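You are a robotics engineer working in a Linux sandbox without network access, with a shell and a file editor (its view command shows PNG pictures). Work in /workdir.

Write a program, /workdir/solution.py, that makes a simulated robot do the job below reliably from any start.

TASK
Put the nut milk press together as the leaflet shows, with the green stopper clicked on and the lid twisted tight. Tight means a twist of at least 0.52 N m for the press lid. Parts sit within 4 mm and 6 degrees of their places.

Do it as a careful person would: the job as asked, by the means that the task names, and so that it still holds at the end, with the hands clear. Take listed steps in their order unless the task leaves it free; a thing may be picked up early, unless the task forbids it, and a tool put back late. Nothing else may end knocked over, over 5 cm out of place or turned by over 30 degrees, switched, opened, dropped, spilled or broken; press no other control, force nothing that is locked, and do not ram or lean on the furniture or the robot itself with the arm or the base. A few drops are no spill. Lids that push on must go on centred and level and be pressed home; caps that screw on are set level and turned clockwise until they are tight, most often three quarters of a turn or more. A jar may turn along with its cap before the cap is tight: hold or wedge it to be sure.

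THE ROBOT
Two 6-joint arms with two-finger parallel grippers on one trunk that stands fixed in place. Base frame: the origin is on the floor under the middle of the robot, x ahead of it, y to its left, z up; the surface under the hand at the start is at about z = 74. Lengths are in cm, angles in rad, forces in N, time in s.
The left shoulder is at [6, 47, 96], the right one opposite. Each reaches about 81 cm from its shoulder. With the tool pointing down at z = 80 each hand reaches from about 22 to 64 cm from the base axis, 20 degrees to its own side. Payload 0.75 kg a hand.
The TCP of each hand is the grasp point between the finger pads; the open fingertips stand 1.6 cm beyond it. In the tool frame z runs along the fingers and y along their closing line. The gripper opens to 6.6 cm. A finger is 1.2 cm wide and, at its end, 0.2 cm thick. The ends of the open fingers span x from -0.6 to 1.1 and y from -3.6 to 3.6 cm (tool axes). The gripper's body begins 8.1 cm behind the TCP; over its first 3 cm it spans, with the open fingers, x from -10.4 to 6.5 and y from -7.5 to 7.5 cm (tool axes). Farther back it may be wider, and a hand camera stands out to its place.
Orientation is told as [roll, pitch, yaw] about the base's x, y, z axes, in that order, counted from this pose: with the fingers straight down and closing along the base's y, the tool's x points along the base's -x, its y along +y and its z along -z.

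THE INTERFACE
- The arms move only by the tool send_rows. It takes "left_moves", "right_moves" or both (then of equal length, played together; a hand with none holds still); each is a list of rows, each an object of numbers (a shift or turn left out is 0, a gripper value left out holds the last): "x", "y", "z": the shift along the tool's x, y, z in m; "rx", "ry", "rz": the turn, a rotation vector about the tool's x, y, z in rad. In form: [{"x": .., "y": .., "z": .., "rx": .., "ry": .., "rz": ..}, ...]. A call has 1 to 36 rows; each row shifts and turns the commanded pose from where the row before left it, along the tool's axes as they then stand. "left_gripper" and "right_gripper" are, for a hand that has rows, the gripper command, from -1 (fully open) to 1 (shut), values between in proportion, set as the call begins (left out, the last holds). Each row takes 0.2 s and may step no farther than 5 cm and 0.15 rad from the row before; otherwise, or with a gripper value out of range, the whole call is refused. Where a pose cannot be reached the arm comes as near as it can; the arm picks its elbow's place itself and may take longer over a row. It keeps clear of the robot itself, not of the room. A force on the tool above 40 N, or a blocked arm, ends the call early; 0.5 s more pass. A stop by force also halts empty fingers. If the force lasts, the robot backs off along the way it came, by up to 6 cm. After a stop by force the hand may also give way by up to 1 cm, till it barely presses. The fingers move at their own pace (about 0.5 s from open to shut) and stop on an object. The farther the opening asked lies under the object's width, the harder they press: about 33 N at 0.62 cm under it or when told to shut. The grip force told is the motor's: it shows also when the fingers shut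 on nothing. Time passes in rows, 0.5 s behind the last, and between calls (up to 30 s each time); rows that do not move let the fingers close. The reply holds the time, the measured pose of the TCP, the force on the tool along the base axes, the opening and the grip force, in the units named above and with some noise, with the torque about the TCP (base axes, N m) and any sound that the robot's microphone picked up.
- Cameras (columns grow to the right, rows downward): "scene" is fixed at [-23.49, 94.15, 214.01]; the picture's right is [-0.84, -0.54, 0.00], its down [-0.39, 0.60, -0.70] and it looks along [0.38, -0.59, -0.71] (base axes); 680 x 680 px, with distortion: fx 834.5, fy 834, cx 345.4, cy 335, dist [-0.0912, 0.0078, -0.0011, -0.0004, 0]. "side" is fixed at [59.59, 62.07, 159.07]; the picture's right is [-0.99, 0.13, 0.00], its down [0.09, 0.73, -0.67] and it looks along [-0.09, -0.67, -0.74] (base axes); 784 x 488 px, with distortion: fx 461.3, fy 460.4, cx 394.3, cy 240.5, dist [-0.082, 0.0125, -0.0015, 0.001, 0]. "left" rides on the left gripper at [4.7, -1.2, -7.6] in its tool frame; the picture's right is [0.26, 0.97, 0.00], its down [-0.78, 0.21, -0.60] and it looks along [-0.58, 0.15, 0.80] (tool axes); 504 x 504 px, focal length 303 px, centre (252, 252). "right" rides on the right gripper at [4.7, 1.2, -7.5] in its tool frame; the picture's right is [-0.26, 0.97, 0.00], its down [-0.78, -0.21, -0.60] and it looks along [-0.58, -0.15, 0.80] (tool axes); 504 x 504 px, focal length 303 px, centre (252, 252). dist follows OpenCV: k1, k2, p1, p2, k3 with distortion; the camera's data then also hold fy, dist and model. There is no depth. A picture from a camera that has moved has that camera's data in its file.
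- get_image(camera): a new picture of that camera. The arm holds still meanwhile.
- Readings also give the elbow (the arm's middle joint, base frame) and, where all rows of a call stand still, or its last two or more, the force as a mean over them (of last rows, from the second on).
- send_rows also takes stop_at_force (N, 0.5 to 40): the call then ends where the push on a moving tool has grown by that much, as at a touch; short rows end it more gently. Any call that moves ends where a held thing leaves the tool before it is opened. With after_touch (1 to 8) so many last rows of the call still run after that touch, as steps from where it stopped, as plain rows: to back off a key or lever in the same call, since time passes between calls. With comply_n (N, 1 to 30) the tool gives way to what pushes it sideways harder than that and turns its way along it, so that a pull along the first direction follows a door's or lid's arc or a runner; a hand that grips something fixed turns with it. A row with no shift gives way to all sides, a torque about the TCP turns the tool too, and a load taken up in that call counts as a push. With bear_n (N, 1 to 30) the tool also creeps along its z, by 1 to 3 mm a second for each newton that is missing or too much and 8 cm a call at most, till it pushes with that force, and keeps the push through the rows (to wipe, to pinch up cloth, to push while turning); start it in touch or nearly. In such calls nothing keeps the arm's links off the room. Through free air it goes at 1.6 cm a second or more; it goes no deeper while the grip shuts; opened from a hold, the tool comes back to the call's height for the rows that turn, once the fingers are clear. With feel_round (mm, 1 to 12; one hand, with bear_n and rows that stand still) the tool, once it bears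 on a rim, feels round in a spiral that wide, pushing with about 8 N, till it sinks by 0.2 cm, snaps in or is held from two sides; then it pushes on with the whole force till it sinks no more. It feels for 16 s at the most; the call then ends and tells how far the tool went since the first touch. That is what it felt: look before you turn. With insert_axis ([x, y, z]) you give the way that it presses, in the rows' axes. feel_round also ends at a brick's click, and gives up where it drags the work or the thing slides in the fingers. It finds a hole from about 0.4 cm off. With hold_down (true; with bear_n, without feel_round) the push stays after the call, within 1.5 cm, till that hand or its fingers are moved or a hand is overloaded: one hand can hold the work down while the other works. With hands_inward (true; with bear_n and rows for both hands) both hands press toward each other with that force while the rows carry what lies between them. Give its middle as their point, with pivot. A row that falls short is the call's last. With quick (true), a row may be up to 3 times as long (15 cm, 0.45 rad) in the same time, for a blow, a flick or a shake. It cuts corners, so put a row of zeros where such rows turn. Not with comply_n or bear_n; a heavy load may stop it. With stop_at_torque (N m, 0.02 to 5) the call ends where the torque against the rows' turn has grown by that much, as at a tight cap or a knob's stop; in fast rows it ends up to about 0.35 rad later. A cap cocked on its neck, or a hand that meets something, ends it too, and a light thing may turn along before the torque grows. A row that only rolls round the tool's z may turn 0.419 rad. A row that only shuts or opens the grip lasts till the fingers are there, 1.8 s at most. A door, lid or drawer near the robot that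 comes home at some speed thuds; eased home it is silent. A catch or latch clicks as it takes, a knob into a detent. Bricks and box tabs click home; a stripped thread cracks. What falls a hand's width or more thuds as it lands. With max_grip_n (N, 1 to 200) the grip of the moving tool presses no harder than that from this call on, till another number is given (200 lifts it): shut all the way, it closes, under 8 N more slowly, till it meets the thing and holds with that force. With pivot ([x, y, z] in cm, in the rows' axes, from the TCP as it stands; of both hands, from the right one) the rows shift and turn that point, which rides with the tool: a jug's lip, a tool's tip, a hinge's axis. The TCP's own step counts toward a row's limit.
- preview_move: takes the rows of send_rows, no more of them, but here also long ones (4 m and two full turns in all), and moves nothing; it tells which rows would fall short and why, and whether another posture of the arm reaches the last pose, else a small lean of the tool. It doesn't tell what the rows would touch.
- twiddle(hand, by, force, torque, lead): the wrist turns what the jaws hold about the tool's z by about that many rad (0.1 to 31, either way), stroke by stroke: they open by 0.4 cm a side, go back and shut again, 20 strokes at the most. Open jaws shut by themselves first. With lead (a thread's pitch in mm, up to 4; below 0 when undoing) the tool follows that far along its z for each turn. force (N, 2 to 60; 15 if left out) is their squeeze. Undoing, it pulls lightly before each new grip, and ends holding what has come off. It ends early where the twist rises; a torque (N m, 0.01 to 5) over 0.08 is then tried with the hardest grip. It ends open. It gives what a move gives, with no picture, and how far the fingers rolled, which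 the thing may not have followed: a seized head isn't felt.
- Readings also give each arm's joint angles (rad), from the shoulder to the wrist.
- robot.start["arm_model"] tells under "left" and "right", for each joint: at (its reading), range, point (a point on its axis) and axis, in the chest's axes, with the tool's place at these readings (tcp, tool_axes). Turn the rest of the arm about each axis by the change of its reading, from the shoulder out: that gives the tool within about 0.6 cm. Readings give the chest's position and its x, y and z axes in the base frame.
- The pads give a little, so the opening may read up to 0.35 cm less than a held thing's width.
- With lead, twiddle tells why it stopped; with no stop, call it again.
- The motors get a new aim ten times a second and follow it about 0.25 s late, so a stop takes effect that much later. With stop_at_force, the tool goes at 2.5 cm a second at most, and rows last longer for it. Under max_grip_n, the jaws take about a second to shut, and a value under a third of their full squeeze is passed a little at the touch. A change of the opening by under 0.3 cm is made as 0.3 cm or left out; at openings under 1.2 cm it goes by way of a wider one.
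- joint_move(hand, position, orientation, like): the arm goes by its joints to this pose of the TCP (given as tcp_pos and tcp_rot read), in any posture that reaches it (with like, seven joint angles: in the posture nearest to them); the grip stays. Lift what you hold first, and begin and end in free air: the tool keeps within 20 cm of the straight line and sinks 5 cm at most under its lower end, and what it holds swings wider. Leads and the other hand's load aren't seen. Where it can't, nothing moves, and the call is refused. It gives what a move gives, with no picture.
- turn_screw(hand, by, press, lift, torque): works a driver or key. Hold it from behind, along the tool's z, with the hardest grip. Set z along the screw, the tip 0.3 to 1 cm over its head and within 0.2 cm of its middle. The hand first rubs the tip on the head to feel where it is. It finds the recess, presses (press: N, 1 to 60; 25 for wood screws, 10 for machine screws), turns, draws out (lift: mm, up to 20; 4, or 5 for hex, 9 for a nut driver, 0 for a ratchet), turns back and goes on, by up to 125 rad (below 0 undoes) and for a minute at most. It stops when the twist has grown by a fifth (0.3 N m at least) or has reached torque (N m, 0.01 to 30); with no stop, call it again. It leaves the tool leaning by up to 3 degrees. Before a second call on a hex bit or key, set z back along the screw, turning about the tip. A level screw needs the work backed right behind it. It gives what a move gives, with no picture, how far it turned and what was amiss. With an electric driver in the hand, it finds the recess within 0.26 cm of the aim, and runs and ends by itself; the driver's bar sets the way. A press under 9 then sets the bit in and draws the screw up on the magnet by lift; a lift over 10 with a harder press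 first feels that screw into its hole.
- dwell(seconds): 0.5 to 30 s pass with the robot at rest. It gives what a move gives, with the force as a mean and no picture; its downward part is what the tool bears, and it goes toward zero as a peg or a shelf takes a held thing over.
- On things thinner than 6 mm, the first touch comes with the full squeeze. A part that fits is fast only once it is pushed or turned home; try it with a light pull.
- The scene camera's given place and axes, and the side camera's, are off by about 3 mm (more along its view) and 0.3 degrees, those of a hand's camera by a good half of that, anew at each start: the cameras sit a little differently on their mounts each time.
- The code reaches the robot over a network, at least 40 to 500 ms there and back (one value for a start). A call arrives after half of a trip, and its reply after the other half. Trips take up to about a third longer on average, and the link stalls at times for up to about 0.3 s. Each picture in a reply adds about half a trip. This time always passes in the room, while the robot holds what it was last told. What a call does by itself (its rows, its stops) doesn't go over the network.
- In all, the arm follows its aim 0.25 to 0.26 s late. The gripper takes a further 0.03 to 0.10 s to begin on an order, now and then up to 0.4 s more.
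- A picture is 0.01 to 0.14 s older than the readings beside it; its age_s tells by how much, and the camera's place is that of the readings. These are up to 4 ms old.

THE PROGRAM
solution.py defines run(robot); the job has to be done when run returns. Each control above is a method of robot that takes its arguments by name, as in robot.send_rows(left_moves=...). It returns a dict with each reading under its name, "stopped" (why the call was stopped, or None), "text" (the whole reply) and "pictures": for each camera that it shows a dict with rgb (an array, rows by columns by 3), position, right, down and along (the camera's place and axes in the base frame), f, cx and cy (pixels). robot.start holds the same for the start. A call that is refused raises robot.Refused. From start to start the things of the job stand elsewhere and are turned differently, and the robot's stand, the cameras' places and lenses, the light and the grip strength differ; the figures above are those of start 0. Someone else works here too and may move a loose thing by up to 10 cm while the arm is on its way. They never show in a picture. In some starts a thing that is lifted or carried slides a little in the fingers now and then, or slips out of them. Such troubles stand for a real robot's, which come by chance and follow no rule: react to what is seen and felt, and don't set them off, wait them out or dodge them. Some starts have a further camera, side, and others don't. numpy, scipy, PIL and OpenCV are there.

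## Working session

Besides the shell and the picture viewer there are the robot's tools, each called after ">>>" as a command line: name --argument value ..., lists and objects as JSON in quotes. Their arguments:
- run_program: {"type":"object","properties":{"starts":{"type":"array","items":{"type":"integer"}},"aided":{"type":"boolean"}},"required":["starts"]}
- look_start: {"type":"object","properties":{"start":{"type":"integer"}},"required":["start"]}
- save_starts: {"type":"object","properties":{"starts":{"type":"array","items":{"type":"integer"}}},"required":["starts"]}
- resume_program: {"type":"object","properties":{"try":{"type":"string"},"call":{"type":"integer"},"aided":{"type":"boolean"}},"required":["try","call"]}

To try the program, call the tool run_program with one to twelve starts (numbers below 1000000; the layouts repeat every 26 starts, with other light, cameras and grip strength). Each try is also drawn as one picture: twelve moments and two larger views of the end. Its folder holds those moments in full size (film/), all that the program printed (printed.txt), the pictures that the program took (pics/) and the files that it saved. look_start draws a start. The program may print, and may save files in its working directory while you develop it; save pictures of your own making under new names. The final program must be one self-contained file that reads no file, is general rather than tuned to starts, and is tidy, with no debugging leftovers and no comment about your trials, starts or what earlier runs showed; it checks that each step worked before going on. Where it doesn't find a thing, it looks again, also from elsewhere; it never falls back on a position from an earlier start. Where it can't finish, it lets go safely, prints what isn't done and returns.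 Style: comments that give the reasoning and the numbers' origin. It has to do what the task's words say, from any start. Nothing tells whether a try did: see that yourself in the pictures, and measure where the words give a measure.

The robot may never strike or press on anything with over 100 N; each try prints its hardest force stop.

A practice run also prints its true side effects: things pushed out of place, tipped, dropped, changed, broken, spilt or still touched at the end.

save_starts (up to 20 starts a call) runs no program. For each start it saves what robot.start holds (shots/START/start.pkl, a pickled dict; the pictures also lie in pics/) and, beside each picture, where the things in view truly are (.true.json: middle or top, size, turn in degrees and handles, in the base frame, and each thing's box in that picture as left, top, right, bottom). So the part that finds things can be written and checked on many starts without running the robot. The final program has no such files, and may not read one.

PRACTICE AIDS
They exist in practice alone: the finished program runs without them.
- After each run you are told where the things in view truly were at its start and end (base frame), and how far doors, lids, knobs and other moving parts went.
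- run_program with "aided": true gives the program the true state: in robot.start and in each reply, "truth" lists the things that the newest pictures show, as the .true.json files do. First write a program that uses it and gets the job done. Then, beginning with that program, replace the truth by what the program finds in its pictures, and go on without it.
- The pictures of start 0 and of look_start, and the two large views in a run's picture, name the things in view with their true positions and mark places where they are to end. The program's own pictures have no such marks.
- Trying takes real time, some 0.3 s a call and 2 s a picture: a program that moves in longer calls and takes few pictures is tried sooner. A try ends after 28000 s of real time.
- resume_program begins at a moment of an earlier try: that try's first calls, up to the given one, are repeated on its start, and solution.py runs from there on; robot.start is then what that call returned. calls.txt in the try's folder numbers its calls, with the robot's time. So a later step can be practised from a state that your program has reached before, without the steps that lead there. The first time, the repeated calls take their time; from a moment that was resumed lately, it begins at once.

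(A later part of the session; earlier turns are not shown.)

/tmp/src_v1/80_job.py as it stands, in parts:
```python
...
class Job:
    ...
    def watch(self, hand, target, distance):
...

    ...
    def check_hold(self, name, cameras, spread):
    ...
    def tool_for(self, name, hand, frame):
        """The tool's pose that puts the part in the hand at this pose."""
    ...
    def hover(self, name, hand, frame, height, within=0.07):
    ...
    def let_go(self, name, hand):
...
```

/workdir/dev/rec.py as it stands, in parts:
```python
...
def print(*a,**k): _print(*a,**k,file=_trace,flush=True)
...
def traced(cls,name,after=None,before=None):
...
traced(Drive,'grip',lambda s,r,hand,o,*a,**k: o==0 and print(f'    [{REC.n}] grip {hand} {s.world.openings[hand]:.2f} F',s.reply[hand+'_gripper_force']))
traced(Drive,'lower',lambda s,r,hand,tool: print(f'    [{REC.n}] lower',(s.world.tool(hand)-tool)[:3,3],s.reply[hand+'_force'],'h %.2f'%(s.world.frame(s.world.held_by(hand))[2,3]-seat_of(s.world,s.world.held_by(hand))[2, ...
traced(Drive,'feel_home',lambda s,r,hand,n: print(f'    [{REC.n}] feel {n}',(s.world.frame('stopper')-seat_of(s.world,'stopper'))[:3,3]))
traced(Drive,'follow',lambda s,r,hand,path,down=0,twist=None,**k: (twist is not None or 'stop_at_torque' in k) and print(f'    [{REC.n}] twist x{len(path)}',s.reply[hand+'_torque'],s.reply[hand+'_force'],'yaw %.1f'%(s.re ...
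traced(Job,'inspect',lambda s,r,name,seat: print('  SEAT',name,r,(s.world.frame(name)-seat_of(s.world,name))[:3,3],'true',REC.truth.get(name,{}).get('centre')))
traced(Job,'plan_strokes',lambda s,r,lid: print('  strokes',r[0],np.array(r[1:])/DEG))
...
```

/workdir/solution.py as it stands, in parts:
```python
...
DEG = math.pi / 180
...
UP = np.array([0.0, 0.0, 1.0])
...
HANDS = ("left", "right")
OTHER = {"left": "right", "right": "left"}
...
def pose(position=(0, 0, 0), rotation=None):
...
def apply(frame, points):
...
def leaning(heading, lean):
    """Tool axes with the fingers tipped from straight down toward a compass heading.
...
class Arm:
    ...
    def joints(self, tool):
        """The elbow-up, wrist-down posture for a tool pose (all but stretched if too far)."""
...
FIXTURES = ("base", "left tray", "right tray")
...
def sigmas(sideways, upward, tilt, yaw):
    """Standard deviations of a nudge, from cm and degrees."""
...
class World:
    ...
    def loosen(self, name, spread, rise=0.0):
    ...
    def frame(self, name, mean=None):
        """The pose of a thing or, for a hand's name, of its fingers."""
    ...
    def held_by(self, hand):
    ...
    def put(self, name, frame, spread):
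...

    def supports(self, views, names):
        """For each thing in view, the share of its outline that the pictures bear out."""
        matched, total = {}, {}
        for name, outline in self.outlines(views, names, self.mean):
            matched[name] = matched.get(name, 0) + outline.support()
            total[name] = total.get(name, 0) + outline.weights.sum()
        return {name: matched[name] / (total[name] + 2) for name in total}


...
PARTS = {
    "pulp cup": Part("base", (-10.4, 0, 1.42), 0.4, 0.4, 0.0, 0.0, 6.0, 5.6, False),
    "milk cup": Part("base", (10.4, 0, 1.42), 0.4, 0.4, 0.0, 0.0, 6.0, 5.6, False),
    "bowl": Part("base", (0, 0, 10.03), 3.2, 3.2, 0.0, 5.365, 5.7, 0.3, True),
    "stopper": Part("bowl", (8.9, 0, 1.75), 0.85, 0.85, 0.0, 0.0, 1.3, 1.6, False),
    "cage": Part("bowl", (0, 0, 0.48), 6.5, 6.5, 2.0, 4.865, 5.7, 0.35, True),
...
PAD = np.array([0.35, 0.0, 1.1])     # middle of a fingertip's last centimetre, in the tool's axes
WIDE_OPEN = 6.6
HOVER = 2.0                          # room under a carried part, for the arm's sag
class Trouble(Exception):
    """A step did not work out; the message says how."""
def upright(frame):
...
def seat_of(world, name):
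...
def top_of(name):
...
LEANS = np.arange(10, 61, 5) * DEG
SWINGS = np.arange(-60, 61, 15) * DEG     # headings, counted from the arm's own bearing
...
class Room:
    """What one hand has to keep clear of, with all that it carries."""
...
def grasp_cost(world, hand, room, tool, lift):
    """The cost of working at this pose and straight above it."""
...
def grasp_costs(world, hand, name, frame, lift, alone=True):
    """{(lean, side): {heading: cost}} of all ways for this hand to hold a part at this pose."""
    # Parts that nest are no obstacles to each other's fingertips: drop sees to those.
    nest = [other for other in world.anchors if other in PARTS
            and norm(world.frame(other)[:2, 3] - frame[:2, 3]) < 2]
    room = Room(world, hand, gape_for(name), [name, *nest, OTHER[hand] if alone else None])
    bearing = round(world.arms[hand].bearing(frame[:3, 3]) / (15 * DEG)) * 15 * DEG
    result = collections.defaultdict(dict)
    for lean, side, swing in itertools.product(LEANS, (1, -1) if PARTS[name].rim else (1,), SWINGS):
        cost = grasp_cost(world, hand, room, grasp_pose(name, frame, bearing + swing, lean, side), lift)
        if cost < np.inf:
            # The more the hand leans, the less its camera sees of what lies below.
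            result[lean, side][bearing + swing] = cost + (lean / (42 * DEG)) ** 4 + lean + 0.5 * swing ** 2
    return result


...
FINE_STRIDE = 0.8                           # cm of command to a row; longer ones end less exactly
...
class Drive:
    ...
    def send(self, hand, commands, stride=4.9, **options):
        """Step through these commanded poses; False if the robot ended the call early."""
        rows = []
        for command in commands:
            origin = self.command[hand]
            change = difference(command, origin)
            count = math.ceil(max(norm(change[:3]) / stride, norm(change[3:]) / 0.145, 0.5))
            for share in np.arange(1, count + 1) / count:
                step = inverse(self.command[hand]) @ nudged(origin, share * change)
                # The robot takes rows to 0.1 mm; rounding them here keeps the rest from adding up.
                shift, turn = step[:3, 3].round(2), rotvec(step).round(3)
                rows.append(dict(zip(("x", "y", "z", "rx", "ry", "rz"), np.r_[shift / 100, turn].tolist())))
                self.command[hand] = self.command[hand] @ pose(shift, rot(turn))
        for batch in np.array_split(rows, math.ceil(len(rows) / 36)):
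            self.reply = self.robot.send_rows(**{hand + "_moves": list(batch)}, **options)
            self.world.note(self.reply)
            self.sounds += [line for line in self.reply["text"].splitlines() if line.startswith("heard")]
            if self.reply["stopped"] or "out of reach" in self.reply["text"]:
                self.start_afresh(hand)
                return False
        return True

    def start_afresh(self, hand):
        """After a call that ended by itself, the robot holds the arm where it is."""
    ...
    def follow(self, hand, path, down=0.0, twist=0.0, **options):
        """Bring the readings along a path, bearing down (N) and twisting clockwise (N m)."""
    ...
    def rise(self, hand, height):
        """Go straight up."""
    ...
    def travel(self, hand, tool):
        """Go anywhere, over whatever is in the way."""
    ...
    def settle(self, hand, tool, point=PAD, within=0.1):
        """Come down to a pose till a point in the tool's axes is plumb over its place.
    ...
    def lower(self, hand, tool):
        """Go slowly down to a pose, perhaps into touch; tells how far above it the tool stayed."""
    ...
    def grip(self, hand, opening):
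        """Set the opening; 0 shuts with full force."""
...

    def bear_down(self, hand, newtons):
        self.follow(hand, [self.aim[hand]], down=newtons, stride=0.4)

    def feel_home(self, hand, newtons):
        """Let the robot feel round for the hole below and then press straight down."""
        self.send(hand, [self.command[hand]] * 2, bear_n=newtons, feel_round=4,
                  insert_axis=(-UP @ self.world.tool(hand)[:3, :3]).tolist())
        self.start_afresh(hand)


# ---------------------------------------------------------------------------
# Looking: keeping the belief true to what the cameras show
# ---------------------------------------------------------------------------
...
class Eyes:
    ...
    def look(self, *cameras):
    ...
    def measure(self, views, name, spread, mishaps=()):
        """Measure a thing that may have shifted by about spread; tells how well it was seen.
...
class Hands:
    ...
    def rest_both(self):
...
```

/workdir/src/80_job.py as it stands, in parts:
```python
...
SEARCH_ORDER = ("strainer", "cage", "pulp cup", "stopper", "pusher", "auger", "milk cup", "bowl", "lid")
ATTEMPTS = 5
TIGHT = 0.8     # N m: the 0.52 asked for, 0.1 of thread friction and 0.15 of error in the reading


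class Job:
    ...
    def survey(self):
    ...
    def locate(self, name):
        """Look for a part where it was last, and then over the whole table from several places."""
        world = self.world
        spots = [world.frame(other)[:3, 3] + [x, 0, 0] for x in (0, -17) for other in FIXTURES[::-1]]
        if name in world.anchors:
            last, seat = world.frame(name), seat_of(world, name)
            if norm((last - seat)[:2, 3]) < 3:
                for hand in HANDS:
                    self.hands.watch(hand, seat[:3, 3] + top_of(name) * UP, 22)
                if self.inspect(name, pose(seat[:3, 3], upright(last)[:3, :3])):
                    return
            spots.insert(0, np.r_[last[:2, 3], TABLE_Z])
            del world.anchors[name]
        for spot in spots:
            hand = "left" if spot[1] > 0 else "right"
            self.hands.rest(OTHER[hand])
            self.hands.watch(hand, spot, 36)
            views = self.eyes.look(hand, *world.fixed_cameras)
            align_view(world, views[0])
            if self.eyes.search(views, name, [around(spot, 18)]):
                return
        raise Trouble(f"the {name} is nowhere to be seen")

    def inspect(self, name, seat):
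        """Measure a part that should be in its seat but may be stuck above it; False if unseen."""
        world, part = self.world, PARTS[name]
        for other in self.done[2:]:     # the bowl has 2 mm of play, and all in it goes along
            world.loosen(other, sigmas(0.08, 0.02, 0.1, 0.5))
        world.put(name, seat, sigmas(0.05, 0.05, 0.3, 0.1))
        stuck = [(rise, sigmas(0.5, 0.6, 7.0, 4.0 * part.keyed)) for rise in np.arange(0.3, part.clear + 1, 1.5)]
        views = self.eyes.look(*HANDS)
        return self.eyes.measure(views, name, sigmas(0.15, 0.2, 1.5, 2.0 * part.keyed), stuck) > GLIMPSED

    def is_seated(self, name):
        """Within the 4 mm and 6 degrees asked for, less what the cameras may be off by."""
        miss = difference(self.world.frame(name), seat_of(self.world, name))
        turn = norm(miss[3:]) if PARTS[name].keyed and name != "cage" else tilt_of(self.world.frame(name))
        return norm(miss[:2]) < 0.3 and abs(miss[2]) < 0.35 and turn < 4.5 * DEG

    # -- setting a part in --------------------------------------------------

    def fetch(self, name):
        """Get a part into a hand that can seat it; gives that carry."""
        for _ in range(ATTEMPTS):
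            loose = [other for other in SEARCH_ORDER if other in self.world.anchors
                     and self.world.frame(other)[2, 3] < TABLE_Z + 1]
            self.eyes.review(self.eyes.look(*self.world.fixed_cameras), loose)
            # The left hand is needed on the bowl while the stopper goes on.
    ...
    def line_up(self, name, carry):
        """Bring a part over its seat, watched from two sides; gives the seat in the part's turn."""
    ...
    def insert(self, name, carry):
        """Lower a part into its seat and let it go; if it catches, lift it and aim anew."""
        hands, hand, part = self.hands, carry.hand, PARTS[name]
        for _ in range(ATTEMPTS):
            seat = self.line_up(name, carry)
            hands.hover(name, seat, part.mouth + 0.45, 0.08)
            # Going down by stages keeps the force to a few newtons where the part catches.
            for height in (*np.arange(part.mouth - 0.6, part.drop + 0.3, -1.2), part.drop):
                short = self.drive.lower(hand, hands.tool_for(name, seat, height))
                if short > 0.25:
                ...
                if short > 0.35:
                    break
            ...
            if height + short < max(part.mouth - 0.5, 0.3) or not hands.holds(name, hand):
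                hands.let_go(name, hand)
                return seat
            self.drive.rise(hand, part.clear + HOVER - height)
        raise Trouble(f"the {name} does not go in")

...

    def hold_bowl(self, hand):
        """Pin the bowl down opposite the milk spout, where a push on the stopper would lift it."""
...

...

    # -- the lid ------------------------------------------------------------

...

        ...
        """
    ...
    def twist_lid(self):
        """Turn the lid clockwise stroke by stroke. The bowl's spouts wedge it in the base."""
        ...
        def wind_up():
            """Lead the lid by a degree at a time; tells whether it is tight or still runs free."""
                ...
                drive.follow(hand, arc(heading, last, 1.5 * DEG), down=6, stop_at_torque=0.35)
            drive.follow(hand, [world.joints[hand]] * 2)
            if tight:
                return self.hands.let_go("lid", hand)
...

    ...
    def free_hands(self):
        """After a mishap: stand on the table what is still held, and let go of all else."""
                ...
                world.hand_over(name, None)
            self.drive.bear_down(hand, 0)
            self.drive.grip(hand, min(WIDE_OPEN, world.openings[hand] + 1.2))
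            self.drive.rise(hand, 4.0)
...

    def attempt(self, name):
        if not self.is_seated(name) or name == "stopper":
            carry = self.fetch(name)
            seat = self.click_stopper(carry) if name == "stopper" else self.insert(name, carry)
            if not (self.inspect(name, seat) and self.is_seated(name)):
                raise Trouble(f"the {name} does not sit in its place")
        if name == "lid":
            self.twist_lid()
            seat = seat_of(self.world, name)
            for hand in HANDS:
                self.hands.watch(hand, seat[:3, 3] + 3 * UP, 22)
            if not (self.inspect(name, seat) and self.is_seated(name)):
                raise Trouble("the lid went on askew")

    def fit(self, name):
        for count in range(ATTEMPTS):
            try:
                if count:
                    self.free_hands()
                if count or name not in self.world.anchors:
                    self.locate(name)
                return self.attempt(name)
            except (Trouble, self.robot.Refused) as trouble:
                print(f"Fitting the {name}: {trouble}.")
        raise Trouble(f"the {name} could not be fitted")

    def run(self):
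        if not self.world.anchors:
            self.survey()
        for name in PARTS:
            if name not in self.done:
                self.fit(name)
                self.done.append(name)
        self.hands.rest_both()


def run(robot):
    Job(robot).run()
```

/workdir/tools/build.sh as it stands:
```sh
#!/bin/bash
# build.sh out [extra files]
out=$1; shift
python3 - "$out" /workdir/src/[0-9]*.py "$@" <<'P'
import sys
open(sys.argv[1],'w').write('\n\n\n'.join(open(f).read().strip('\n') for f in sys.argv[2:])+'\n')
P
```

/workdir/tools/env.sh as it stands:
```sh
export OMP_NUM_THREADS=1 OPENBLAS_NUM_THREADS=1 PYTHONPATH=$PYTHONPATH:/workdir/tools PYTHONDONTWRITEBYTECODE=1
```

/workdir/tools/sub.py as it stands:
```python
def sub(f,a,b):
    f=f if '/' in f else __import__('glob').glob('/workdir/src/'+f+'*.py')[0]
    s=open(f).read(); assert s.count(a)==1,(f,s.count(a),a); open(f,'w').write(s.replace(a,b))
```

```bash
cd /workdir && . tools/env.sh && python3 - <<'E'
from sub import sub
# base: favour guesses that explain many points
sub('40','''    def supports(self, views, names):
        """For each thing in view, the share of its outline that the pictures bear out."""''','''    def supports(self, views, names):
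        """For each thing in view, the share of its outline that the pictures bear out.

        A few unmatched points are added, so that a mere scrap of an outline proves little.
        """''')
sub('40','''(total[name] + 2) for name in total}''','''(total[name] + (12 if name in FIXTURES else 2)) for name in total}''')
sub('60','''                self.start_afresh(hand)
                return False''','''                for each in HANDS if self.reply["stopped"] else [hand]:
                    self.start_afresh(each)
                return False''')
sub('60','''    def bear_down(self, hand, newtons):
        self.follow(hand, [self.aim[hand]], down=newtons, stride=0.4)

    def feel_home(self, hand, newtons):
        """Let the robot feel round for the hole below and then press straight down."""
        self.send(hand, [self.command[hand]] * 2, bear_n=newtons, feel_round=4,
''','''    def bear_down(self, hand, newtons):
        self.follow(hand, [self.world.joints[hand]], down=newtons, stride=0.4)

    def relax(self, hand):
        """Stop pushing: with the command midway in their friction, the joints stay put."""
        self.aim[hand], self.rising[hand], self.wind_up[hand] = self.world.joints[hand], 0.5, 0.0
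        self.follow(hand, [self.aim[hand]], stride=FINE_STRIDE)

    def feel_home(self, hand):
        """Let the robot feel round, pressing lightly, for the hole below."""
        self.send(hand, [self.command[hand]] * 2, bear_n=3, feel_round=4,
''')
sub('58','''    for lean, side, swing in itertools.product(LEANS, (1, -1) if PARTS[name].rim else (1,), SWINGS):
''','''    # Flat fingers that lie too far along the bowl's round wall would tip it.
    leans = LEANS[LEANS < 36 * DEG] if name == "bowl" else LEANS
    for lean, side, swing in itertools.product(leans, (1, -1) if PARTS[name].rim else (1,), SWINGS):
''')
sub('55','''WIDE_OPEN = 6.6''','''TIP = np.array([0.87, 0.0, 1.65])    # the corner of the fingertips that is lowest when they lean
WIDE_OPEN = 6.6''')
s=open('src/80_job.py').read()
a=s.index('    def hold_bowl'); b=s.index('    # -- the lid ---')
s=s[:a]+'''    def back_bowl(self, hand):
        """Hold shut fingertips just over the pulp spout, which a push on the stopper would lift."""
        world, drive = self.world, self.drive
        room, bearing = Room(world, hand, 0.0), world.arms[hand].bearing(world.frame("bowl")[:3, 3])

        def over_spout(axes, gap):
            return pose(apply(world.frame("bowl"), PULP_SPOUT) + gap * UP - axes @ TIP, axes)

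        cost, lean, swing = min((grasp_cost(world, hand, room, over_spout(leaning(bearing + swing, lean), 1.3), 5.0)
                                 + lean + 0.5 * swing ** 2, lean, swing) for lean in LEANS for swing in SWINGS)
        if cost == np.inf:
            raise Trouble("the bowl cannot be backed")
        axes = leaning(bearing + swing, lean)
        drive.grip(hand, 0)
        drive.travel(hand, over_spout(axes, 3.0))
        self.eyes.measure(self.eyes.look(hand), "bowl", sigmas(0.02, 0.02, 0.1, 0.1))
        drive.settle(hand, over_spout(axes, 0.8), TIP, 0.3)
        drive.lower(hand, over_spout(axes, 0.15))

    def clicked(self):
        return any("snap" in sound or "click" in sound for sound in self.drive.sounds)

    def click_stopper(self, carry):
        """The stopper fits its peg to half a millimetre, so the last of the way is felt."""
        world, hands, drive, hand = self.world, self.hands, self.drive, carry.hand
        seat, mouth = self.line_up("stopper", carry), PARTS["stopper"].mouth

        def on_peg():
            return self.clicked() or world.frame("stopper")[2, 3] < seat[2, 3] + mouth / 2

        self.back_bowl(OTHER[hand])
        for _ in range(ATTEMPTS):
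            hands.hover("stopper", seat, mouth + 0.4, 0.08)
            drive.lower(hand, hands.tool_for("stopper", seat, mouth - 0.1))
            if not on_peg():
                drive.feel_home(hand)
            if on_peg():
                break
            drive.rise(hand, 2.0)
            world.loosen("bowl", sigmas(0.08, 0.02, 0.1, 1.0))
            hands.check_hold("stopper", HANDS, sigmas(0.05, 0.05, 1.0, 0.3))
            seat[:3, 3] = seat_of(world, "stopper")[:3, 3]
        else:
            raise Trouble("the stopper does not find its peg")
        for newtons in (10, 17, 24, 30):     # push fits take 5 to about 25 N
            if not self.clicked():
                drive.bear_down(hand, newtons)
        drive.relax(hand)
        hands.let_go("stopper", hand)
        drive.rise(OTHER[hand], 3.0)

'''+s[b:]
a=s.index('    def attempt(self')
s=s[:a]+'''    def attempt(self, name):
        if name == "stopper":
            if not self.clicked():
                self.click_stopper(self.fetch(name))
            good = self.examine("bowl") and self.inspect(name) and self.is_seated(name) and self.clicked()
        elif self.is_seated(name):
            good = True
        else:
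            self.insert(name, self.fetch(name))
            good = self.inspect(name) and self.is_seated(name)
        if good and name == "lid":
            self.twist_lid()
            good = self.examine("bowl") and self.inspect(name) and self.is_seated(name)
        if not good:
            raise Trouble(f"the {name} does not sit as it should")

    def fit(self, name):
        for count in range(ATTEMPTS):
            try:
                if count:
                    self.free_hands()
                if count and name == "stopper" and not self.examine("bowl"):
                    self.fit("bowl")     # it has been levered out of its ring
                if count or name not in self.world.anchors:
                    self.locate(name)
                return self.attempt(name)
            except (Trouble, self.robot.Refused) as trouble:
                print(f"Fitting the {name}: {trouble}.")
        raise Trouble(f"the {name} could not be fitted")

    def run(self):
        if not self.world.anchors:
            self.survey()
        for name in PARTS:
            if name not in self.done:
                self.drive.sounds.clear()
                self.fit(name)
                self.done.append(name)
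        self.hands.rest_both()


def run(robot):
    Job(robot).run()
'''
open('src/80_job.py','w').write(s)
sub('80','''ATTEMPTS = 5
''','''ATTEMPTS = 5
PULP_SPOUT = (-8.6, 0.0, 2.3)     # a spot on its top, in the bowl's axes
''')
sub('80','''            last, seat = world.frame(name), seat_of(world, name)
            if norm((last - seat)[:2, 3]) < 3:
                for hand in HANDS:
                    self.hands.watch(hand, seat[:3, 3] + top_of(name) * UP, 22)
                if self.inspect(name, pose(seat[:3, 3], upright(last)[:3, :3])):
                    return
''','''            last = world.frame(name)
            if norm((last - seat_of(world, name))[:2, 3]) < 3:
                self.watch_seat(name)
                if self.inspect(name):
                    return
''')
sub('80','''    def inspect(self, name, seat):
        """Measure a part that should be in its seat but may be stuck above it; False if unseen."""
        world, part = self.world, PARTS[name]
''','''    def watch_seat(self, name):
        for hand in HANDS:
            self.hands.watch(hand, seat_of(self.world, name)[:3, 3] + top_of(name) / 2 * UP, 22)

    def inspect(self, name):
        """Measure a part that should be in its seat but may be stuck above it; False if unseen."""
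        world, part = self.world, PARTS[name]
        seat = pose(seat_of(world, name)[:3, 3], upright(world.frame(name))[:3, :3])
''')
sub('80','''    # -- setting a part in ---''','''    def examine(self, name):
        """Have both hands look whether a part sits in its seat."""
        self.watch_seat(name)
        return self.inspect(name) and self.is_seated(name)

    # -- setting a part in ---''')
sub('80','''                hands.let_go(name, hand)
                return seat
''','''                return hands.let_go(name, hand)
''')
sub('80','''            drive.follow(hand, [world.joints[hand]] * 2)
''','''            drive.relax(hand)
''')
sub('80','''            self.drive.bear_down(hand, 0)
''','''            self.drive.relax(hand)
''')
sub('dev/rec.py','''lambda s,r,hand,n: print(f'    [{REC.n}] feel {n}',(s.world.frame('stopper')-seat_of(s.world,'stopper'))[:3,3]))''','''lambda s,r,hand: print(f'    [{REC.n}] feel',(s.world.frame('stopper')-seat_of(s.world,'stopper'))[:3,3]))
traced(Drive,'bear_down',lambda s,r,hand,n: print(f'    [{REC.n}] bear {n}',(s.world.frame('stopper')-seat_of(s.world,'stopper'))[:3,3],s.reply['right_force'],s.reply['left_force'],s.reply['left_tcp_pos'][2]))''')
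sub('dev/rec.py','''if PARTS[s.world.held_by(hand)].parent in s.world.anchors else''','''if s.world.held_by(hand) else''')
sub('dev/rec.py','''lambda s,r,name,seat: print''','''lambda s,r,name: print''')
E
echo '{"resume":"/workdir/runs/015_start0/ck_stopper.pkl"}' > dev/cfg.json; tools/build.sh solution.py dev/rec.py; python3 -m pyflakes solution.py 2>/dev/null | head
```

```text
(no output)
```

>>> run_program --starts '[0,1,2,3]' --aided true

```text
start 0: the program ran to its end; ended at 853 s after 424 calls; force stops 0; side effects: none; picture: runs/016_start0/film.png
truly, at the start (base frame, cm): milk cup middle [43.5, -48.6, 78.2], turned -95.0 degrees; pulp cup middle [43.7, 31.5, 78.2], turned -89.0 degrees; press bowl middle [62.9, 23.3, 77.9], turned -89.0 degrees; wiper cage middle [46.9, 21.1, 77.4], turned -89.0 degrees; cone strainer middle [63.6, -35.7, 77.6], turned -95.0 degrees; auger middle [63.5, -49.3, 78.1], turned -95.0 degrees; pusher middle [53.6, -48.4, 77.7], turned -95.0 degrees; spout stopper middle [54.5, 13.7, 75.5], turned -89.0 degrees; press lid middle [50.1, -35.6, 77.8], turned -95.0 degrees; milk press motor base middle [55.5, -7.0, 80.6], turned -90.0 degrees; milk press parts tray middle [54.4, 23.2, 74.5], turned -89.0 degrees
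truly, at the end (base frame, cm): milk cup middle [55.4, -17.2, 79.2], turned -34.0 degrees; pulp cup middle [55.3, 3.4, 79.2], turned -149.0 degrees; press bowl middle [55.5, -7.1, 87.5], turned -91.0 degrees; wiper cage middle [55.4, -7.2, 87.5], turned -93.0 degrees; cone strainer middle [55.5, -7.1, 87.7], turned -55.0 degrees; auger middle [55.5, -7.0, 88.6], turned -91.0 degrees; pusher middle [55.6, -7.1, 96.2], turned -80.0 degrees; spout stopper middle [55.3, -16.0, 86.9], turned -133.0 degrees; press lid middle [55.5, -7.1, 93.3], turned -136.0 degrees; milk press fittings tray middle [54.7, -41.0, 74.5], turned -95.0 degrees; milk press parts tray middle [54.4, 23.2, 74.5], turned -89.0 degrees; brown gift box lid flap middle [31.5, -68.9, 74.1], turned to 0.0 degrees (shut 90.0, open 0.0); milk press motor base middle [55.5, -7.0, 80.6], turned -90.0 degrees
truly, parts that move: brown gift box lid flap turns from 90 (shut) to 0 (open) degrees: 0 at the start, 0 to 0 on the way, 0 at the end; brown gift box lid turns from 90 (shut) to 0 (open) degrees: 0 at the start, 0 to 0 on the way, 0 at the end; brown gift box right lid wing turns from 90 (shut) to 0 (open) degrees: 0 at the start, 0 to 0 on the way, 0 at the end; brown gift box left lid wing turns from 90 (shut) to 0 (open) degrees: 0 at the start, 0 to 0 on the way, 0 at the end

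start 1: the program ran to its end; ended at 749 s after 466 calls; force stops 1, the hardest at 41 N; side effects: none; picture: runs/016_start1/film.png
truly, at the start (base frame, cm): milk cup middle [43.0, -28.3, 78.2], turned -93.0 degrees; pulp cup middle [44.9, 52.0, 78.2], turned -90.0 degrees; press bowl middle [63.9, 43.6, 77.9], turned -90.0 degrees; wiper cage middle [47.9, 41.5, 77.4], turned -90.0 degrees; cone strainer middle [62.8, -14.9, 77.6], turned -93.0 degrees; auger middle [63.1, -28.4, 78.1], turned -93.0 degrees; pusher middle [53.1, -27.9, 77.7], turned -93.0 degrees; spout stopper middle [55.4, 34.1, 75.5], turned -90.0 degrees; press lid middle [49.3, -15.2, 77.8], turned -93.0 degrees; milk press motor base middle [55.5, 13.0, 80.6], turned -90.0 degrees; milk press fittings tray middle [54.0, -20.4, 74.5], turned -93.0 degrees
truly, at the end (base frame, cm): milk cup middle [53.0, 1.1, 79.2], turned -111.0 degrees; pulp cup middle [55.3, 21.8, 79.2], turned -148.0 degrees; press bowl middle [64.9, 19.2, 78.4], turned -88.0 degrees; wiper cage middle [47.9, 41.6, 77.4], turned -90.0 degrees; cone strainer middle [62.8, -14.9, 77.6], turned -93.0 degrees; auger middle [63.1, -28.4, 78.1], turned -93.0 degrees; pusher middle [53.1, -27.9, 77.7], turned -93.0 degrees; spout stopper middle [68.7, 12.5, 74.9], turned -169.0 degrees; press lid middle [49.3, -15.2, 77.8], turned -93.0 degrees; milk press motor base middle [54.1, 11.4, 80.6], turned -97.0 degrees; milk press fittings tray middle [54.0, -20.4, 74.5], turned -93.0 degrees; milk press parts tray middle [55.4, 43.7, 74.5], turned -90.0 degrees; milk press leaflet middle [82.1, 13.0, 87.3], turned -90.0 degrees
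truly, parts that move: brown gift box lid flap turns from 90 (shut) to 0 (open) degrees: 0 at the start, 0 to 0 on the way, 0 at the end; brown gift box lid turns from 90 (shut) to 0 (open) degrees: 0 at the start, 0 to 0 on the way, 0 at the end; brown gift box left lid wing turns from 90 (shut) to 0 (open) degrees: 0 at the start, 0 to 0 on the way, 0 at the end; brown gift box right lid wing turns from 90 (shut) to 0 (open) degrees: 0 at the start, 0 to 0 on the way, 0 at the end; brown gift box back wall turns from 90 (shut) to 0 (open) degrees: -0 at the start, -0 to -0 on the way, -0 at the end; brown gift box left back ear turns from 90 (shut) to 0 (open) degrees: 0 at the start, 0 to 0 on the way, 0 at the end
KeyError: 'bowl'

start 2: the program ran to its end; ended at 683 s after 372 calls; force stops 1, the hardest at 40 N; side effects: none; picture: runs/016_start2/film.png
truly, at the start (base frame, cm): milk cup middle [44.0, -41.4, 78.2], turned -89.0 degrees; pulp cup middle [44.8, 37.9, 78.2], turned -93.0 degrees; press bowl middle [63.3, 28.3, 77.9], turned -93.0 degrees; wiper cage middle [47.2, 27.3, 77.4], turned -93.0 degrees; cone strainer middle [62.8, -26.6, 77.6], turned -89.0 degrees; auger middle [64.0, -40.0, 78.1], turned -89.0 degrees; pusher middle [54.0, -40.2, 77.7], turned -89.0 degrees; spout stopper middle [54.2, 19.3, 75.5], turned -93.0 degrees; press lid middle [49.3, -27.8, 77.8], turned -89.0 degrees; milk press motor base middle [55.5, -2.0, 80.6], turned -90.0 degrees; milk press fittings tray middle [54.4, -32.7, 74.5], turned -89.0 degrees; milk press parts tray middle [54.8, 28.8, 74.5], turned -93.0 degrees
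truly, at the end (base frame, cm): milk cup middle [55.6, -12.4, 79.2], turned -59.0 degrees; pulp cup middle [55.5, 8.3, 79.2], turned -109.0 degrees; press bowl middle [55.4, -2.1, 87.5], turned -90.0 degrees; wiper cage middle [55.3, -2.1, 87.5], turned -90.0 degrees; cone strainer middle [63.1, -22.9, 78.4], turned -86.0 degrees; auger middle [64.0, -40.0, 78.1], turned -89.0 degrees; pusher middle [54.0, -40.2, 77.7], turned -89.0 degrees; spout stopper middle [55.4, -11.0, 86.9], turned -149.0 degrees; press lid middle [49.3, -27.8, 77.8], turned -89.0 degrees; milk press parts tray middle [54.8, 28.8, 74.5], turned -93.0 degrees; milk press motor base middle [55.5, -2.0, 80.6], turned -90.0 degrees; milk press fittings tray middle [54.4, -32.7, 74.5], turned -89.0 degrees
truly, parts that move: brown gift box lid flap turns from 90 (shut) to 0 (open) degrees: 0 at the start, 0 to 0 on the way, 0 at the end; brown gift box lid turns from 90 (shut) to 0 (open) degrees: 0 at the start, 0 to 0 on the way, 0 at the end; brown gift box right lid wing turns from 90 (shut) to 0 (open) degrees: 0 at the start, 0 to 0 on the way, 0 at the end; brown gift box left lid wing turns from 90 (shut) to 0 (open) degrees: 0 at the start, 0 to 0 on the way, 0 at the end
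<run_path>.Trouble: the strainer could not be fitted

start 3: the program ran to its end; ended at 765 s after 419 calls; force stops 1, the hardest at 40 N; side effects: none; picture: runs/016_start3/film.png
truly, at the start (base frame, cm): milk cup middle [44.1, -33.1, 78.2], turned -85.0 degrees; pulp cup middle [42.7, 46.3, 78.2], turned -85.0 degrees; press bowl middle [62.4, 39.6, 77.9], turned -85.0 degrees; wiper cage middle [46.6, 36.1, 77.4], turned -85.0 degrees; cone strainer middle [61.8, -17.0, 77.6], turned -85.0 degrees; auger middle [63.9, -30.4, 78.1], turned -85.0 degrees; pusher middle [54.0, -31.2, 77.7], turned -85.0 degrees; spout stopper middle [54.8, 29.3, 75.5], turned -85.0 degrees; press lid middle [48.4, -19.2, 77.8], turned -85.0 degrees; milk press motor base middle [55.5, 8.0, 80.6], turned -90.0 degrees; milk press fittings tray middle [53.8, -23.7, 74.5], turned -85.0 degrees
truly, at the end (base frame, cm): milk cup middle [53.9, -3.3, 78.4], turned -60.0 degrees; pulp cup middle [55.7, 18.2, 79.2], turned -145.0 degrees; press bowl middle [55.5, 7.8, 87.5], turned -91.0 degrees; wiper cage middle [46.6, 36.1, 77.4], turned -85.0 degrees; cone strainer middle [61.8, -17.0, 77.6], turned -85.0 degrees; auger middle [63.9, -30.4, 78.1], turned -85.0 degrees; pusher middle [54.0, -31.2, 77.7], turned -85.0 degrees; spout stopper middle [55.3, -1.1, 87.1], turned 55.0 degrees; press lid middle [48.4, -19.2, 77.8], turned -85.0 degrees; milk press motor base middle [55.4, 7.8, 80.6], turned -91.0 degrees; milk press fittings tray middle [53.8, -23.7, 74.5], turned -85.0 degrees; milk press parts tray middle [53.9, 38.8, 74.5], turned -85.0 degrees; milk press leaflet middle [82.4, 6.2, 87.3], turned -89.0 degrees
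truly, parts that move: brown gift box lid flap turns from 90 (shut) to 0 (open) degrees: 0 at the start, 0 to 0 on the way, 0 at the end; brown gift box lid turns from 90 (shut) to 0 (open) degrees: 0 at the start, 0 to 0 on the way, 0 at the end; brown gift box left lid wing turns from 90 (shut) to 0 (open) degrees: 0 at the start, 0 to 0 on the way, 0 at the end; brown gift box right lid wing turns from 90 (shut) to 0 (open) degrees: 0 at the start, 0 to 0 on the way, 0 at the end
<run_path>.Trouble: the stopper could not be fitted
```

```bash
cd /workdir; sed 's/  */ /g' runs/016_start0/trace.txt | sed -n '/== stopper/,$p' | grep -v "settle x[12] " | cut -c1-150
```

```text
== stopper call 134 t 277 cpu 56
 plan stopper: left cost 2.7 heading -30 lean 10 side 1 last False
 [138 t285 L33] refine stopper 0.94 stopper: err [-0.36 0.01 -0. ] tilt 0.0/0 | 
 [141 t290 L34] refine stopper 0.74 stopper: err [-0.4 0.03 0. ] tilt 0.0/0 | 
 [145] grip left 1.46 F 32.8
 [147 t300 L35] refine stopper 0.65 stopper: err [-0.37 -0. -0.04] tilt 1.6/0 | 
 [150 t308 L36] refine stopper 0.67 stopper: err [-0.51 -0.05 -0.1 ] tilt 1.3/2 | 
 [152] lower [-0.04 0.05 0. ] [-0.5, 0.8, 2.0] h -11.77
 plan stopper: right cost 2.7 heading 60 lean 10 side 1 last True
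 [161 t328 L37] refine stopper 0.97 stopper: err [-0.46 -0.03 -0. ] tilt 0.0/0 | 
 [164 t332 L38] refine stopper 0.87 stopper: err [-0.48 -0.07 -0. ] tilt 0.0/0 | 
 [168] grip right 1.46 F 32.6
 [170 t342 L39] refine stopper 0.62 stopper: err [-0.45 -0.01 -0.05] tilt 4.0/1 | 
 [174 t352 L40] refine stopper 0.78 stopper: err [-0.36 -0.08 -0.11] tilt 3.6/4 | bowl: err [-0.37 -0.03 0.01] tilt 0.4/0 yaw -90.6/-91.0
 [177 t358 L41] refine stopper 0.70 stopper: err [-0.34 -0.07 -0.13] tilt 0.1/0 | bowl: err [-0.37 -0.03 0.01] tilt 0.4/0 yaw -90.6/-91.0
 [178] grip left 0.00 F 25.7
 [180 t364 L42] refine bowl 0.48 bowl: err [-0.37 -0.01 0.01] tilt 0.4/0 yaw -90.6/-91.0 | 
 [182] lower [-0.04 -0.08 -0.06] [-0.2, -0.1, 3.2] 
 [184] lower [-0.01 0.01 -0.03] [0.6, 0.5, 1.2] h 0.72
 !! call 185 ['the right went: [0.04, -0.3, -0.01]']
 [185] feel [ 0.09 -0.27 0.04]
 !! call 186 ['heard: snap']
 [186] bear 10 [-0.08 -0.26 -0.06] [10.2, 9.0, 10.5] [0.3, -0.5, 3.0] 88.82
 [197 t407 L43] refine bowl 0.58 bowl: err [-0.46 0.04 -0. ] tilt 0.4/0 yaw -89.5/-89.0 | base: err [-0.38 0. 0.01] tilt 0.0/0
 SEAT bowl True [ 0.04 -0.06 -0.05] true [55.6, -7.1, 87.5]
 [199 t407 L44] refine stopper 0.77 stopper: err [-0.44 0.01 0. ] tilt 0.3/0 | bowl: err [-0.46 0.04 -0. ] tilt 0.4/0 yaw -89.4/-89.0
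 SEAT stopper True [ 0.02 -0.04 0.08] true [55.7, -16.0, 86.9]
== cage call 199 t 407 cpu 71
 plan cage: left cost 0.4 heading -45 lean 10 side 1 last False
 [203 t421 L45] refine cage 0.73 cage: err [-0.39 0. -0. ] tilt 0.1/0 yaw -88.8/-89.0 | 
 [206 t424 L46] refine cage 0.73 cage: err [-0.43 0.04 -0. ] tilt 0.1/0 yaw -89.8/-89.0 | 
 [209] grip left 0.35 F 33.2
 [211 t432 L47] refine cage 0.76 cage: err [-0.48 0.09 0.03] tilt 0.4/0 yaw -88.9/-88.0 | 
 [213 t436 L48] refine cage 0.62 cage: err [-0.44 0.05 0.05] tilt 0.3/0 yaw -89.5/-89.0 | 
 [215] lower [0.02 0.06 0. ] [0.9, -0.4, 4.8] h -10.49
 plan cage: right cost 1.6 heading 60 lean 25 side 1 last True
 [224 t455 L49] refine cage 0.80 cage: err [-0.46 -0.02 -0. ] tilt 0.0/0 yaw -88.8/-89.0 | 
 [227 t459 L50] refine cage 0.72 cage: err [-0.49 -0.03 0.01] tilt 0.0/0 yaw -88.8/-89.0 | 
 [231] settle x4 [0.14 0.01 0.06]
 [233] grip right 0.35 F 32.4
 [235 t474 L51] refine cage 0.85 cage: err [-0.54 -0.03 -0.03] tilt 0.5/0 yaw -89.3/-89.0 | 
 [239 t484 L52] refine cage 0.75 cage: err [-0.4 -0. -0.02] tilt 0.4/0 yaw -89.8/-90.0 | bowl: err [-0.47 0.05 0. ] tilt 0.4/0 yaw -89.3/-89.0
 [242 t488 L53] refine cage 0.75 cage: err [-0.43 0.01 0.03] tilt 0.1/0 yaw -89.3/-89.0 | bowl: err [-0.47 0.05 0.01] tilt 0.3/0 yaw -89.3/-89.0
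 [244] lower [-0.06 -0.01 -0.08] [6.3, 4.8, 0.4] h 5.82
 [245] lower [-0.07 -0.01 -0.05] [1.2, 2.9, 1.3] h 4.65
 [246] lower [-0.04 -0.03 -0.33] [-0.5, 0.0, 0.6] h 3.15
 [247] lower [-0.03 -0.01 -0.22] [-1.0, 0.3, 1.6] h 2.07
 [248] lower [ 0.02 0.02 -0.28] [-0.1, -1.0, 1.4] h 1.71
 [254 t506 L54] refine cage 0.71 cage: err [-0.36 0.06 -0.01] tilt 0.0/0 yaw -90.4/-90.0 | bowl: err [-0.37 0.07 0.01] tilt 0.3/0 yaw -89.3/-89.0
 SEAT cage True [-0.11 -0.02 -0. ] true [55.4, -7.1, 87.5]
== strainer call 254 t 506 cpu 83
 plan strainer: right cost 1.7 heading 15 lean 25 side 1 last True
 [258 t514 L55] refine strainer 0.70 strainer: err [-0.36 -0.08 0.01] tilt 0.0/0 | 
 [261 t517 L56] refine strainer 0.60 strainer: err [-0.38 -0.07 0.01] tilt 0.1/0 | 
 [264] grip right 0.97 F 32.8
 [266 t524 L57] refine strainer 0.27 strainer: err [-0.23 -0.37 0.54] tilt 0.3/6 | 
 [269 t531 L58] refine strainer 0.55 strainer: err [-0.35 0.04 0.02] tilt 6.3/7 | bowl: err [-0.36 0.06 0.01] tilt 0.3/0 yaw -89.3/-89.0
 [272 t536 L59] refine strainer 0.54 strainer: err [-0.42 0.08 -0.02] tilt 0.3/1 | bowl: err [-0.36 0.06 0.02] tilt 0.3/0 yaw -89.3/-89.0
 [274] lower [-0.01 -0.03 0.01] [0.3, -0.9, -0.1] h 2.12
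 [275] lower [-0.03 -0.06 -0.04] [-0.1, -0.2, 0.2] h 0.97
 [281 t552 L60] refine strainer 0.64 strainer: err [-0.43 0.04 0.11] tilt 0.2/0 | bowl: err [-0.35 -0.02 0.02] tilt 0.3/0 yaw -89.6/-90.0
 SEAT strainer True [0. 0.05 0.11] true [55.5, -7.0, 87.7]
== auger call 281 t 552 cpu 94
 plan auger: right cost 1.9 heading 15 lean 30 side 1 last True
 [285 t562 L61] refine auger 0.73 auger: err [-0.34 -0.02 0.05] tilt 0.0/0 | 
 [288 t566 L62] refine auger 0.70 auger: err [-0.36 -0.03 0.04] tilt 0.0/0 | 
 [291] grip right 1.51 F 32.7
 [293 t573 L63] refine auger 0.85 auger: err [-0.37 -0.08 0.03] tilt 0.1/0 | 
 [297 t584 L64] refine auger 0.78 auger: err [-0.44 -0.02 0.06] tilt 0.5/1 | base: err [-0.38 0.01 0.01] tilt 0.0/0
 [300 t588 L65] refine auger 0.78 auger: err [-0.45 0.02 0.08] tilt 0.2/0 | base: err [-0.38 0.01 0.01] tilt 0.0/0
 [306] settle x6 [-0.29 0.17 -0.15]
 [307] lower [ 0.05 -0. 0.13] [-0.3, 1.2, 2.1] h 1.93
 [308] lower [0.31 0.29 1.25] [-1.3, 1.0, 8.9] h 1.86
 [309] lower [0.37 0.33 1.53] [0.3, 0.3, 11.2] h 1.84
 [315 t622 L66] refine auger 0.37 auger: err [-0.36 0.05 0.04] tilt 0.3/0 | base: err [-0.38 0.01 0.01] tilt 0.0/0
 SEAT auger True [0. 0.03 0.06] true [55.5, -7.0, 88.6]
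== lid call 315 t 622 cpu 101
 plan lid: right cost 2.1 heading -30 lean 30 side 1 last True
 [319 t632 L67] refine lid 0.51 lid: err [-0.4 -0.11 -0.02] tilt 0.0/0 | 
 [322 t636 L68] refine lid 0.52 lid: err [-0.39 -0.11 -0.02] tilt 0.0/0 | 
 [325] grip right 5.81 F 33.0
 [327 t644 L69] refine lid 0.52 lid: err [-0.42 -0.13 -0.01] tilt 0.7/1 | 
 [330 t652 L70] refine lid 0.50 lid: err [-0.43 0.04 -0.03] tilt 0.4/0 | bowl: err [-0.4 -0.03 0.02] tilt 0.3/0 yaw -89.8/-90.0
 [333 t658 L71] refine lid 0.54 lid: err [-0.34 0.05 -0.01] tilt 0.1/0 | bowl: err [-0.4 -0.03 0.02] tilt 0.3/0 yaw -89.8/-90.0
 [336] settle x3 [-0.01 -0. -0.04]
 [337] lower [ 0.03 0.01 -0.27] [0.1, 0.0, 4.1] h 0.03
 [338] lower [0.1 0.09 0.03] [-0.7, -0.9, 10.2] h 0.03
 [344 t678 L72] refine lid 0.56 lid: err [-0.44 -0.06 -0. ] tilt 0.2/0 | bowl: err [-0.47 -0.07 0.02] tilt 0.4/0 yaw -89.8/-90.0
 SEAT lid True [0.03 0.02 0.08] true [55.5, -6.9, 93.6]
 strokes right [45. 75. 0.]
 [349] grip right 5.78 F 32.1
 [350] twist x2 [0.21, 0.06, 0.13] [5.0, 2.5, 13.7] yaw 68.4
 [351] twist x2 [0.22, -0.13, 0.09] [6.7, 5.5, 4.1] yaw 67.8
 [352] twist x2 [0.15, -0.09, 0.13] [9.2, 6.9, 3.9] yaw 67.4
 [354] twist x49 [0.15, 0.1, 0.16] [-2.2, -4.5, 4.0] yaw -5.1
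 [361] settle x3 [ 0.06 -0.07 0.29]
 [363] grip right 5.75 F 32.8
 [364] twist x2 [0.28, 0.05, 0.17] [10.8, 8.4, 14.0] yaw 69.2
 [365] twist x2 [0.24, -0.29, 0.03] [9.7, 7.1, 5.7] yaw 69.5
 [366] twist x2 [0.18, -0.2, 0.11] [10.6, 6.6, 6.6] yaw 69.5
 !! call 368 ['stopped in row 4 (right hand): the torque grew by the amount asked']
 [368] twist x49 [-0.14, 0.25, -0.08] [2.2, 0.9, 1.7] yaw 29.9
 [376] grip right 5.78 F 32.4
 [377] twist x2 [0.38, 0.36, 0.53] [8.3, 5.8, 15.2] yaw 70.0
 [378] twist x2 [0.29, 0.07, 0.68] [9.8, 8.3, 7.4] yaw 69.3
 [379] twist x2 [0.31, 0.15, 0.93] [8.9, 7.9, 5.9] yaw 69.1
 [388 t781 L73] refine bowl 0.64 bowl: err [-0.44 0.06 0.09] tilt 0.3/0 yaw -90.7/-91.0 | base: err [-0.39 0.01 0.01] tilt 0.0/0
 SEAT bowl True [-0.05 -0.05 0.06] true [55.5, -7.1, 87.5]
 [390 t781 L74] refine lid 0.61 lid: err [-0.43 0.06 0.06] tilt 0.1/0 | bowl: err [-0.45 0.04 0.09] tilt 0.2/0 yaw -90.7/-91.0
 SEAT lid True [ 0.03 0.01 -0.22] true [55.5, -7.1, 93.3]
== pusher call 390 t 781 cpu 122
 plan pusher: right cost 2.8 heading 30 lean 35 side 1 last True
 [394 t795 L75] refine pusher 0.79 pusher: err [-0.44 -0.12 0.01] tilt 0.0/0 | 
 [397 t799 L76] refine pusher 0.80 pusher: err [-0.43 -0.1 0.02] tilt 0.0/0 | 
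 [400] grip right 2.21 F 33.4
 [402 t806 L77] refine pusher 0.75 pusher: err [-0.38 -0.09 -0.02] tilt 0.6/1 | 
 [407 t821 L78] refine pusher 0.81 pusher: err [-0.47 0.02 -0.02] tilt 0.2/0 | lid: err [-0.44 0.04 0.06] tilt 0.0/0
 [410 t826 L79] refine pusher 0.79 pusher: err [-0.47 -0.01 0.06] tilt 0.1/0 | lid: err [-0.44 0.04 0.07] tilt 0.0/0
 [412] lower [ 0.06 -0.11 0.07] [5.1, 5.0, 0.6] h 3.27
 [413] lower [-0.02 -0.17 -0.07] [5.5, 4.4, 0.7] h 1.94
 [414] lower [ 0.01 -0.17 0.17] [5.3, 2.7, -0.4] h 0.97
 [415] lower [-0.05 -0.08 0.28] [-0.2, -0.6, 0.1] h 0.28
 [416] lower [ 0.04 -0.03 0.27] [-2.2, -2.1, 3.5] h -0.03
 [422 t844 L80] refine pusher 0.80 pusher: err [-0.49 0.04 0.07] tilt 0.2/0 | lid: err [-0.45 0.03 0.07] tilt 0.0/0
 SEAT pusher True [0.07 0.01 0. ] true [55.6, -7.1, 96.2]
end call 424 t 853 cpu 128 wall 1258 in calls 1099
```

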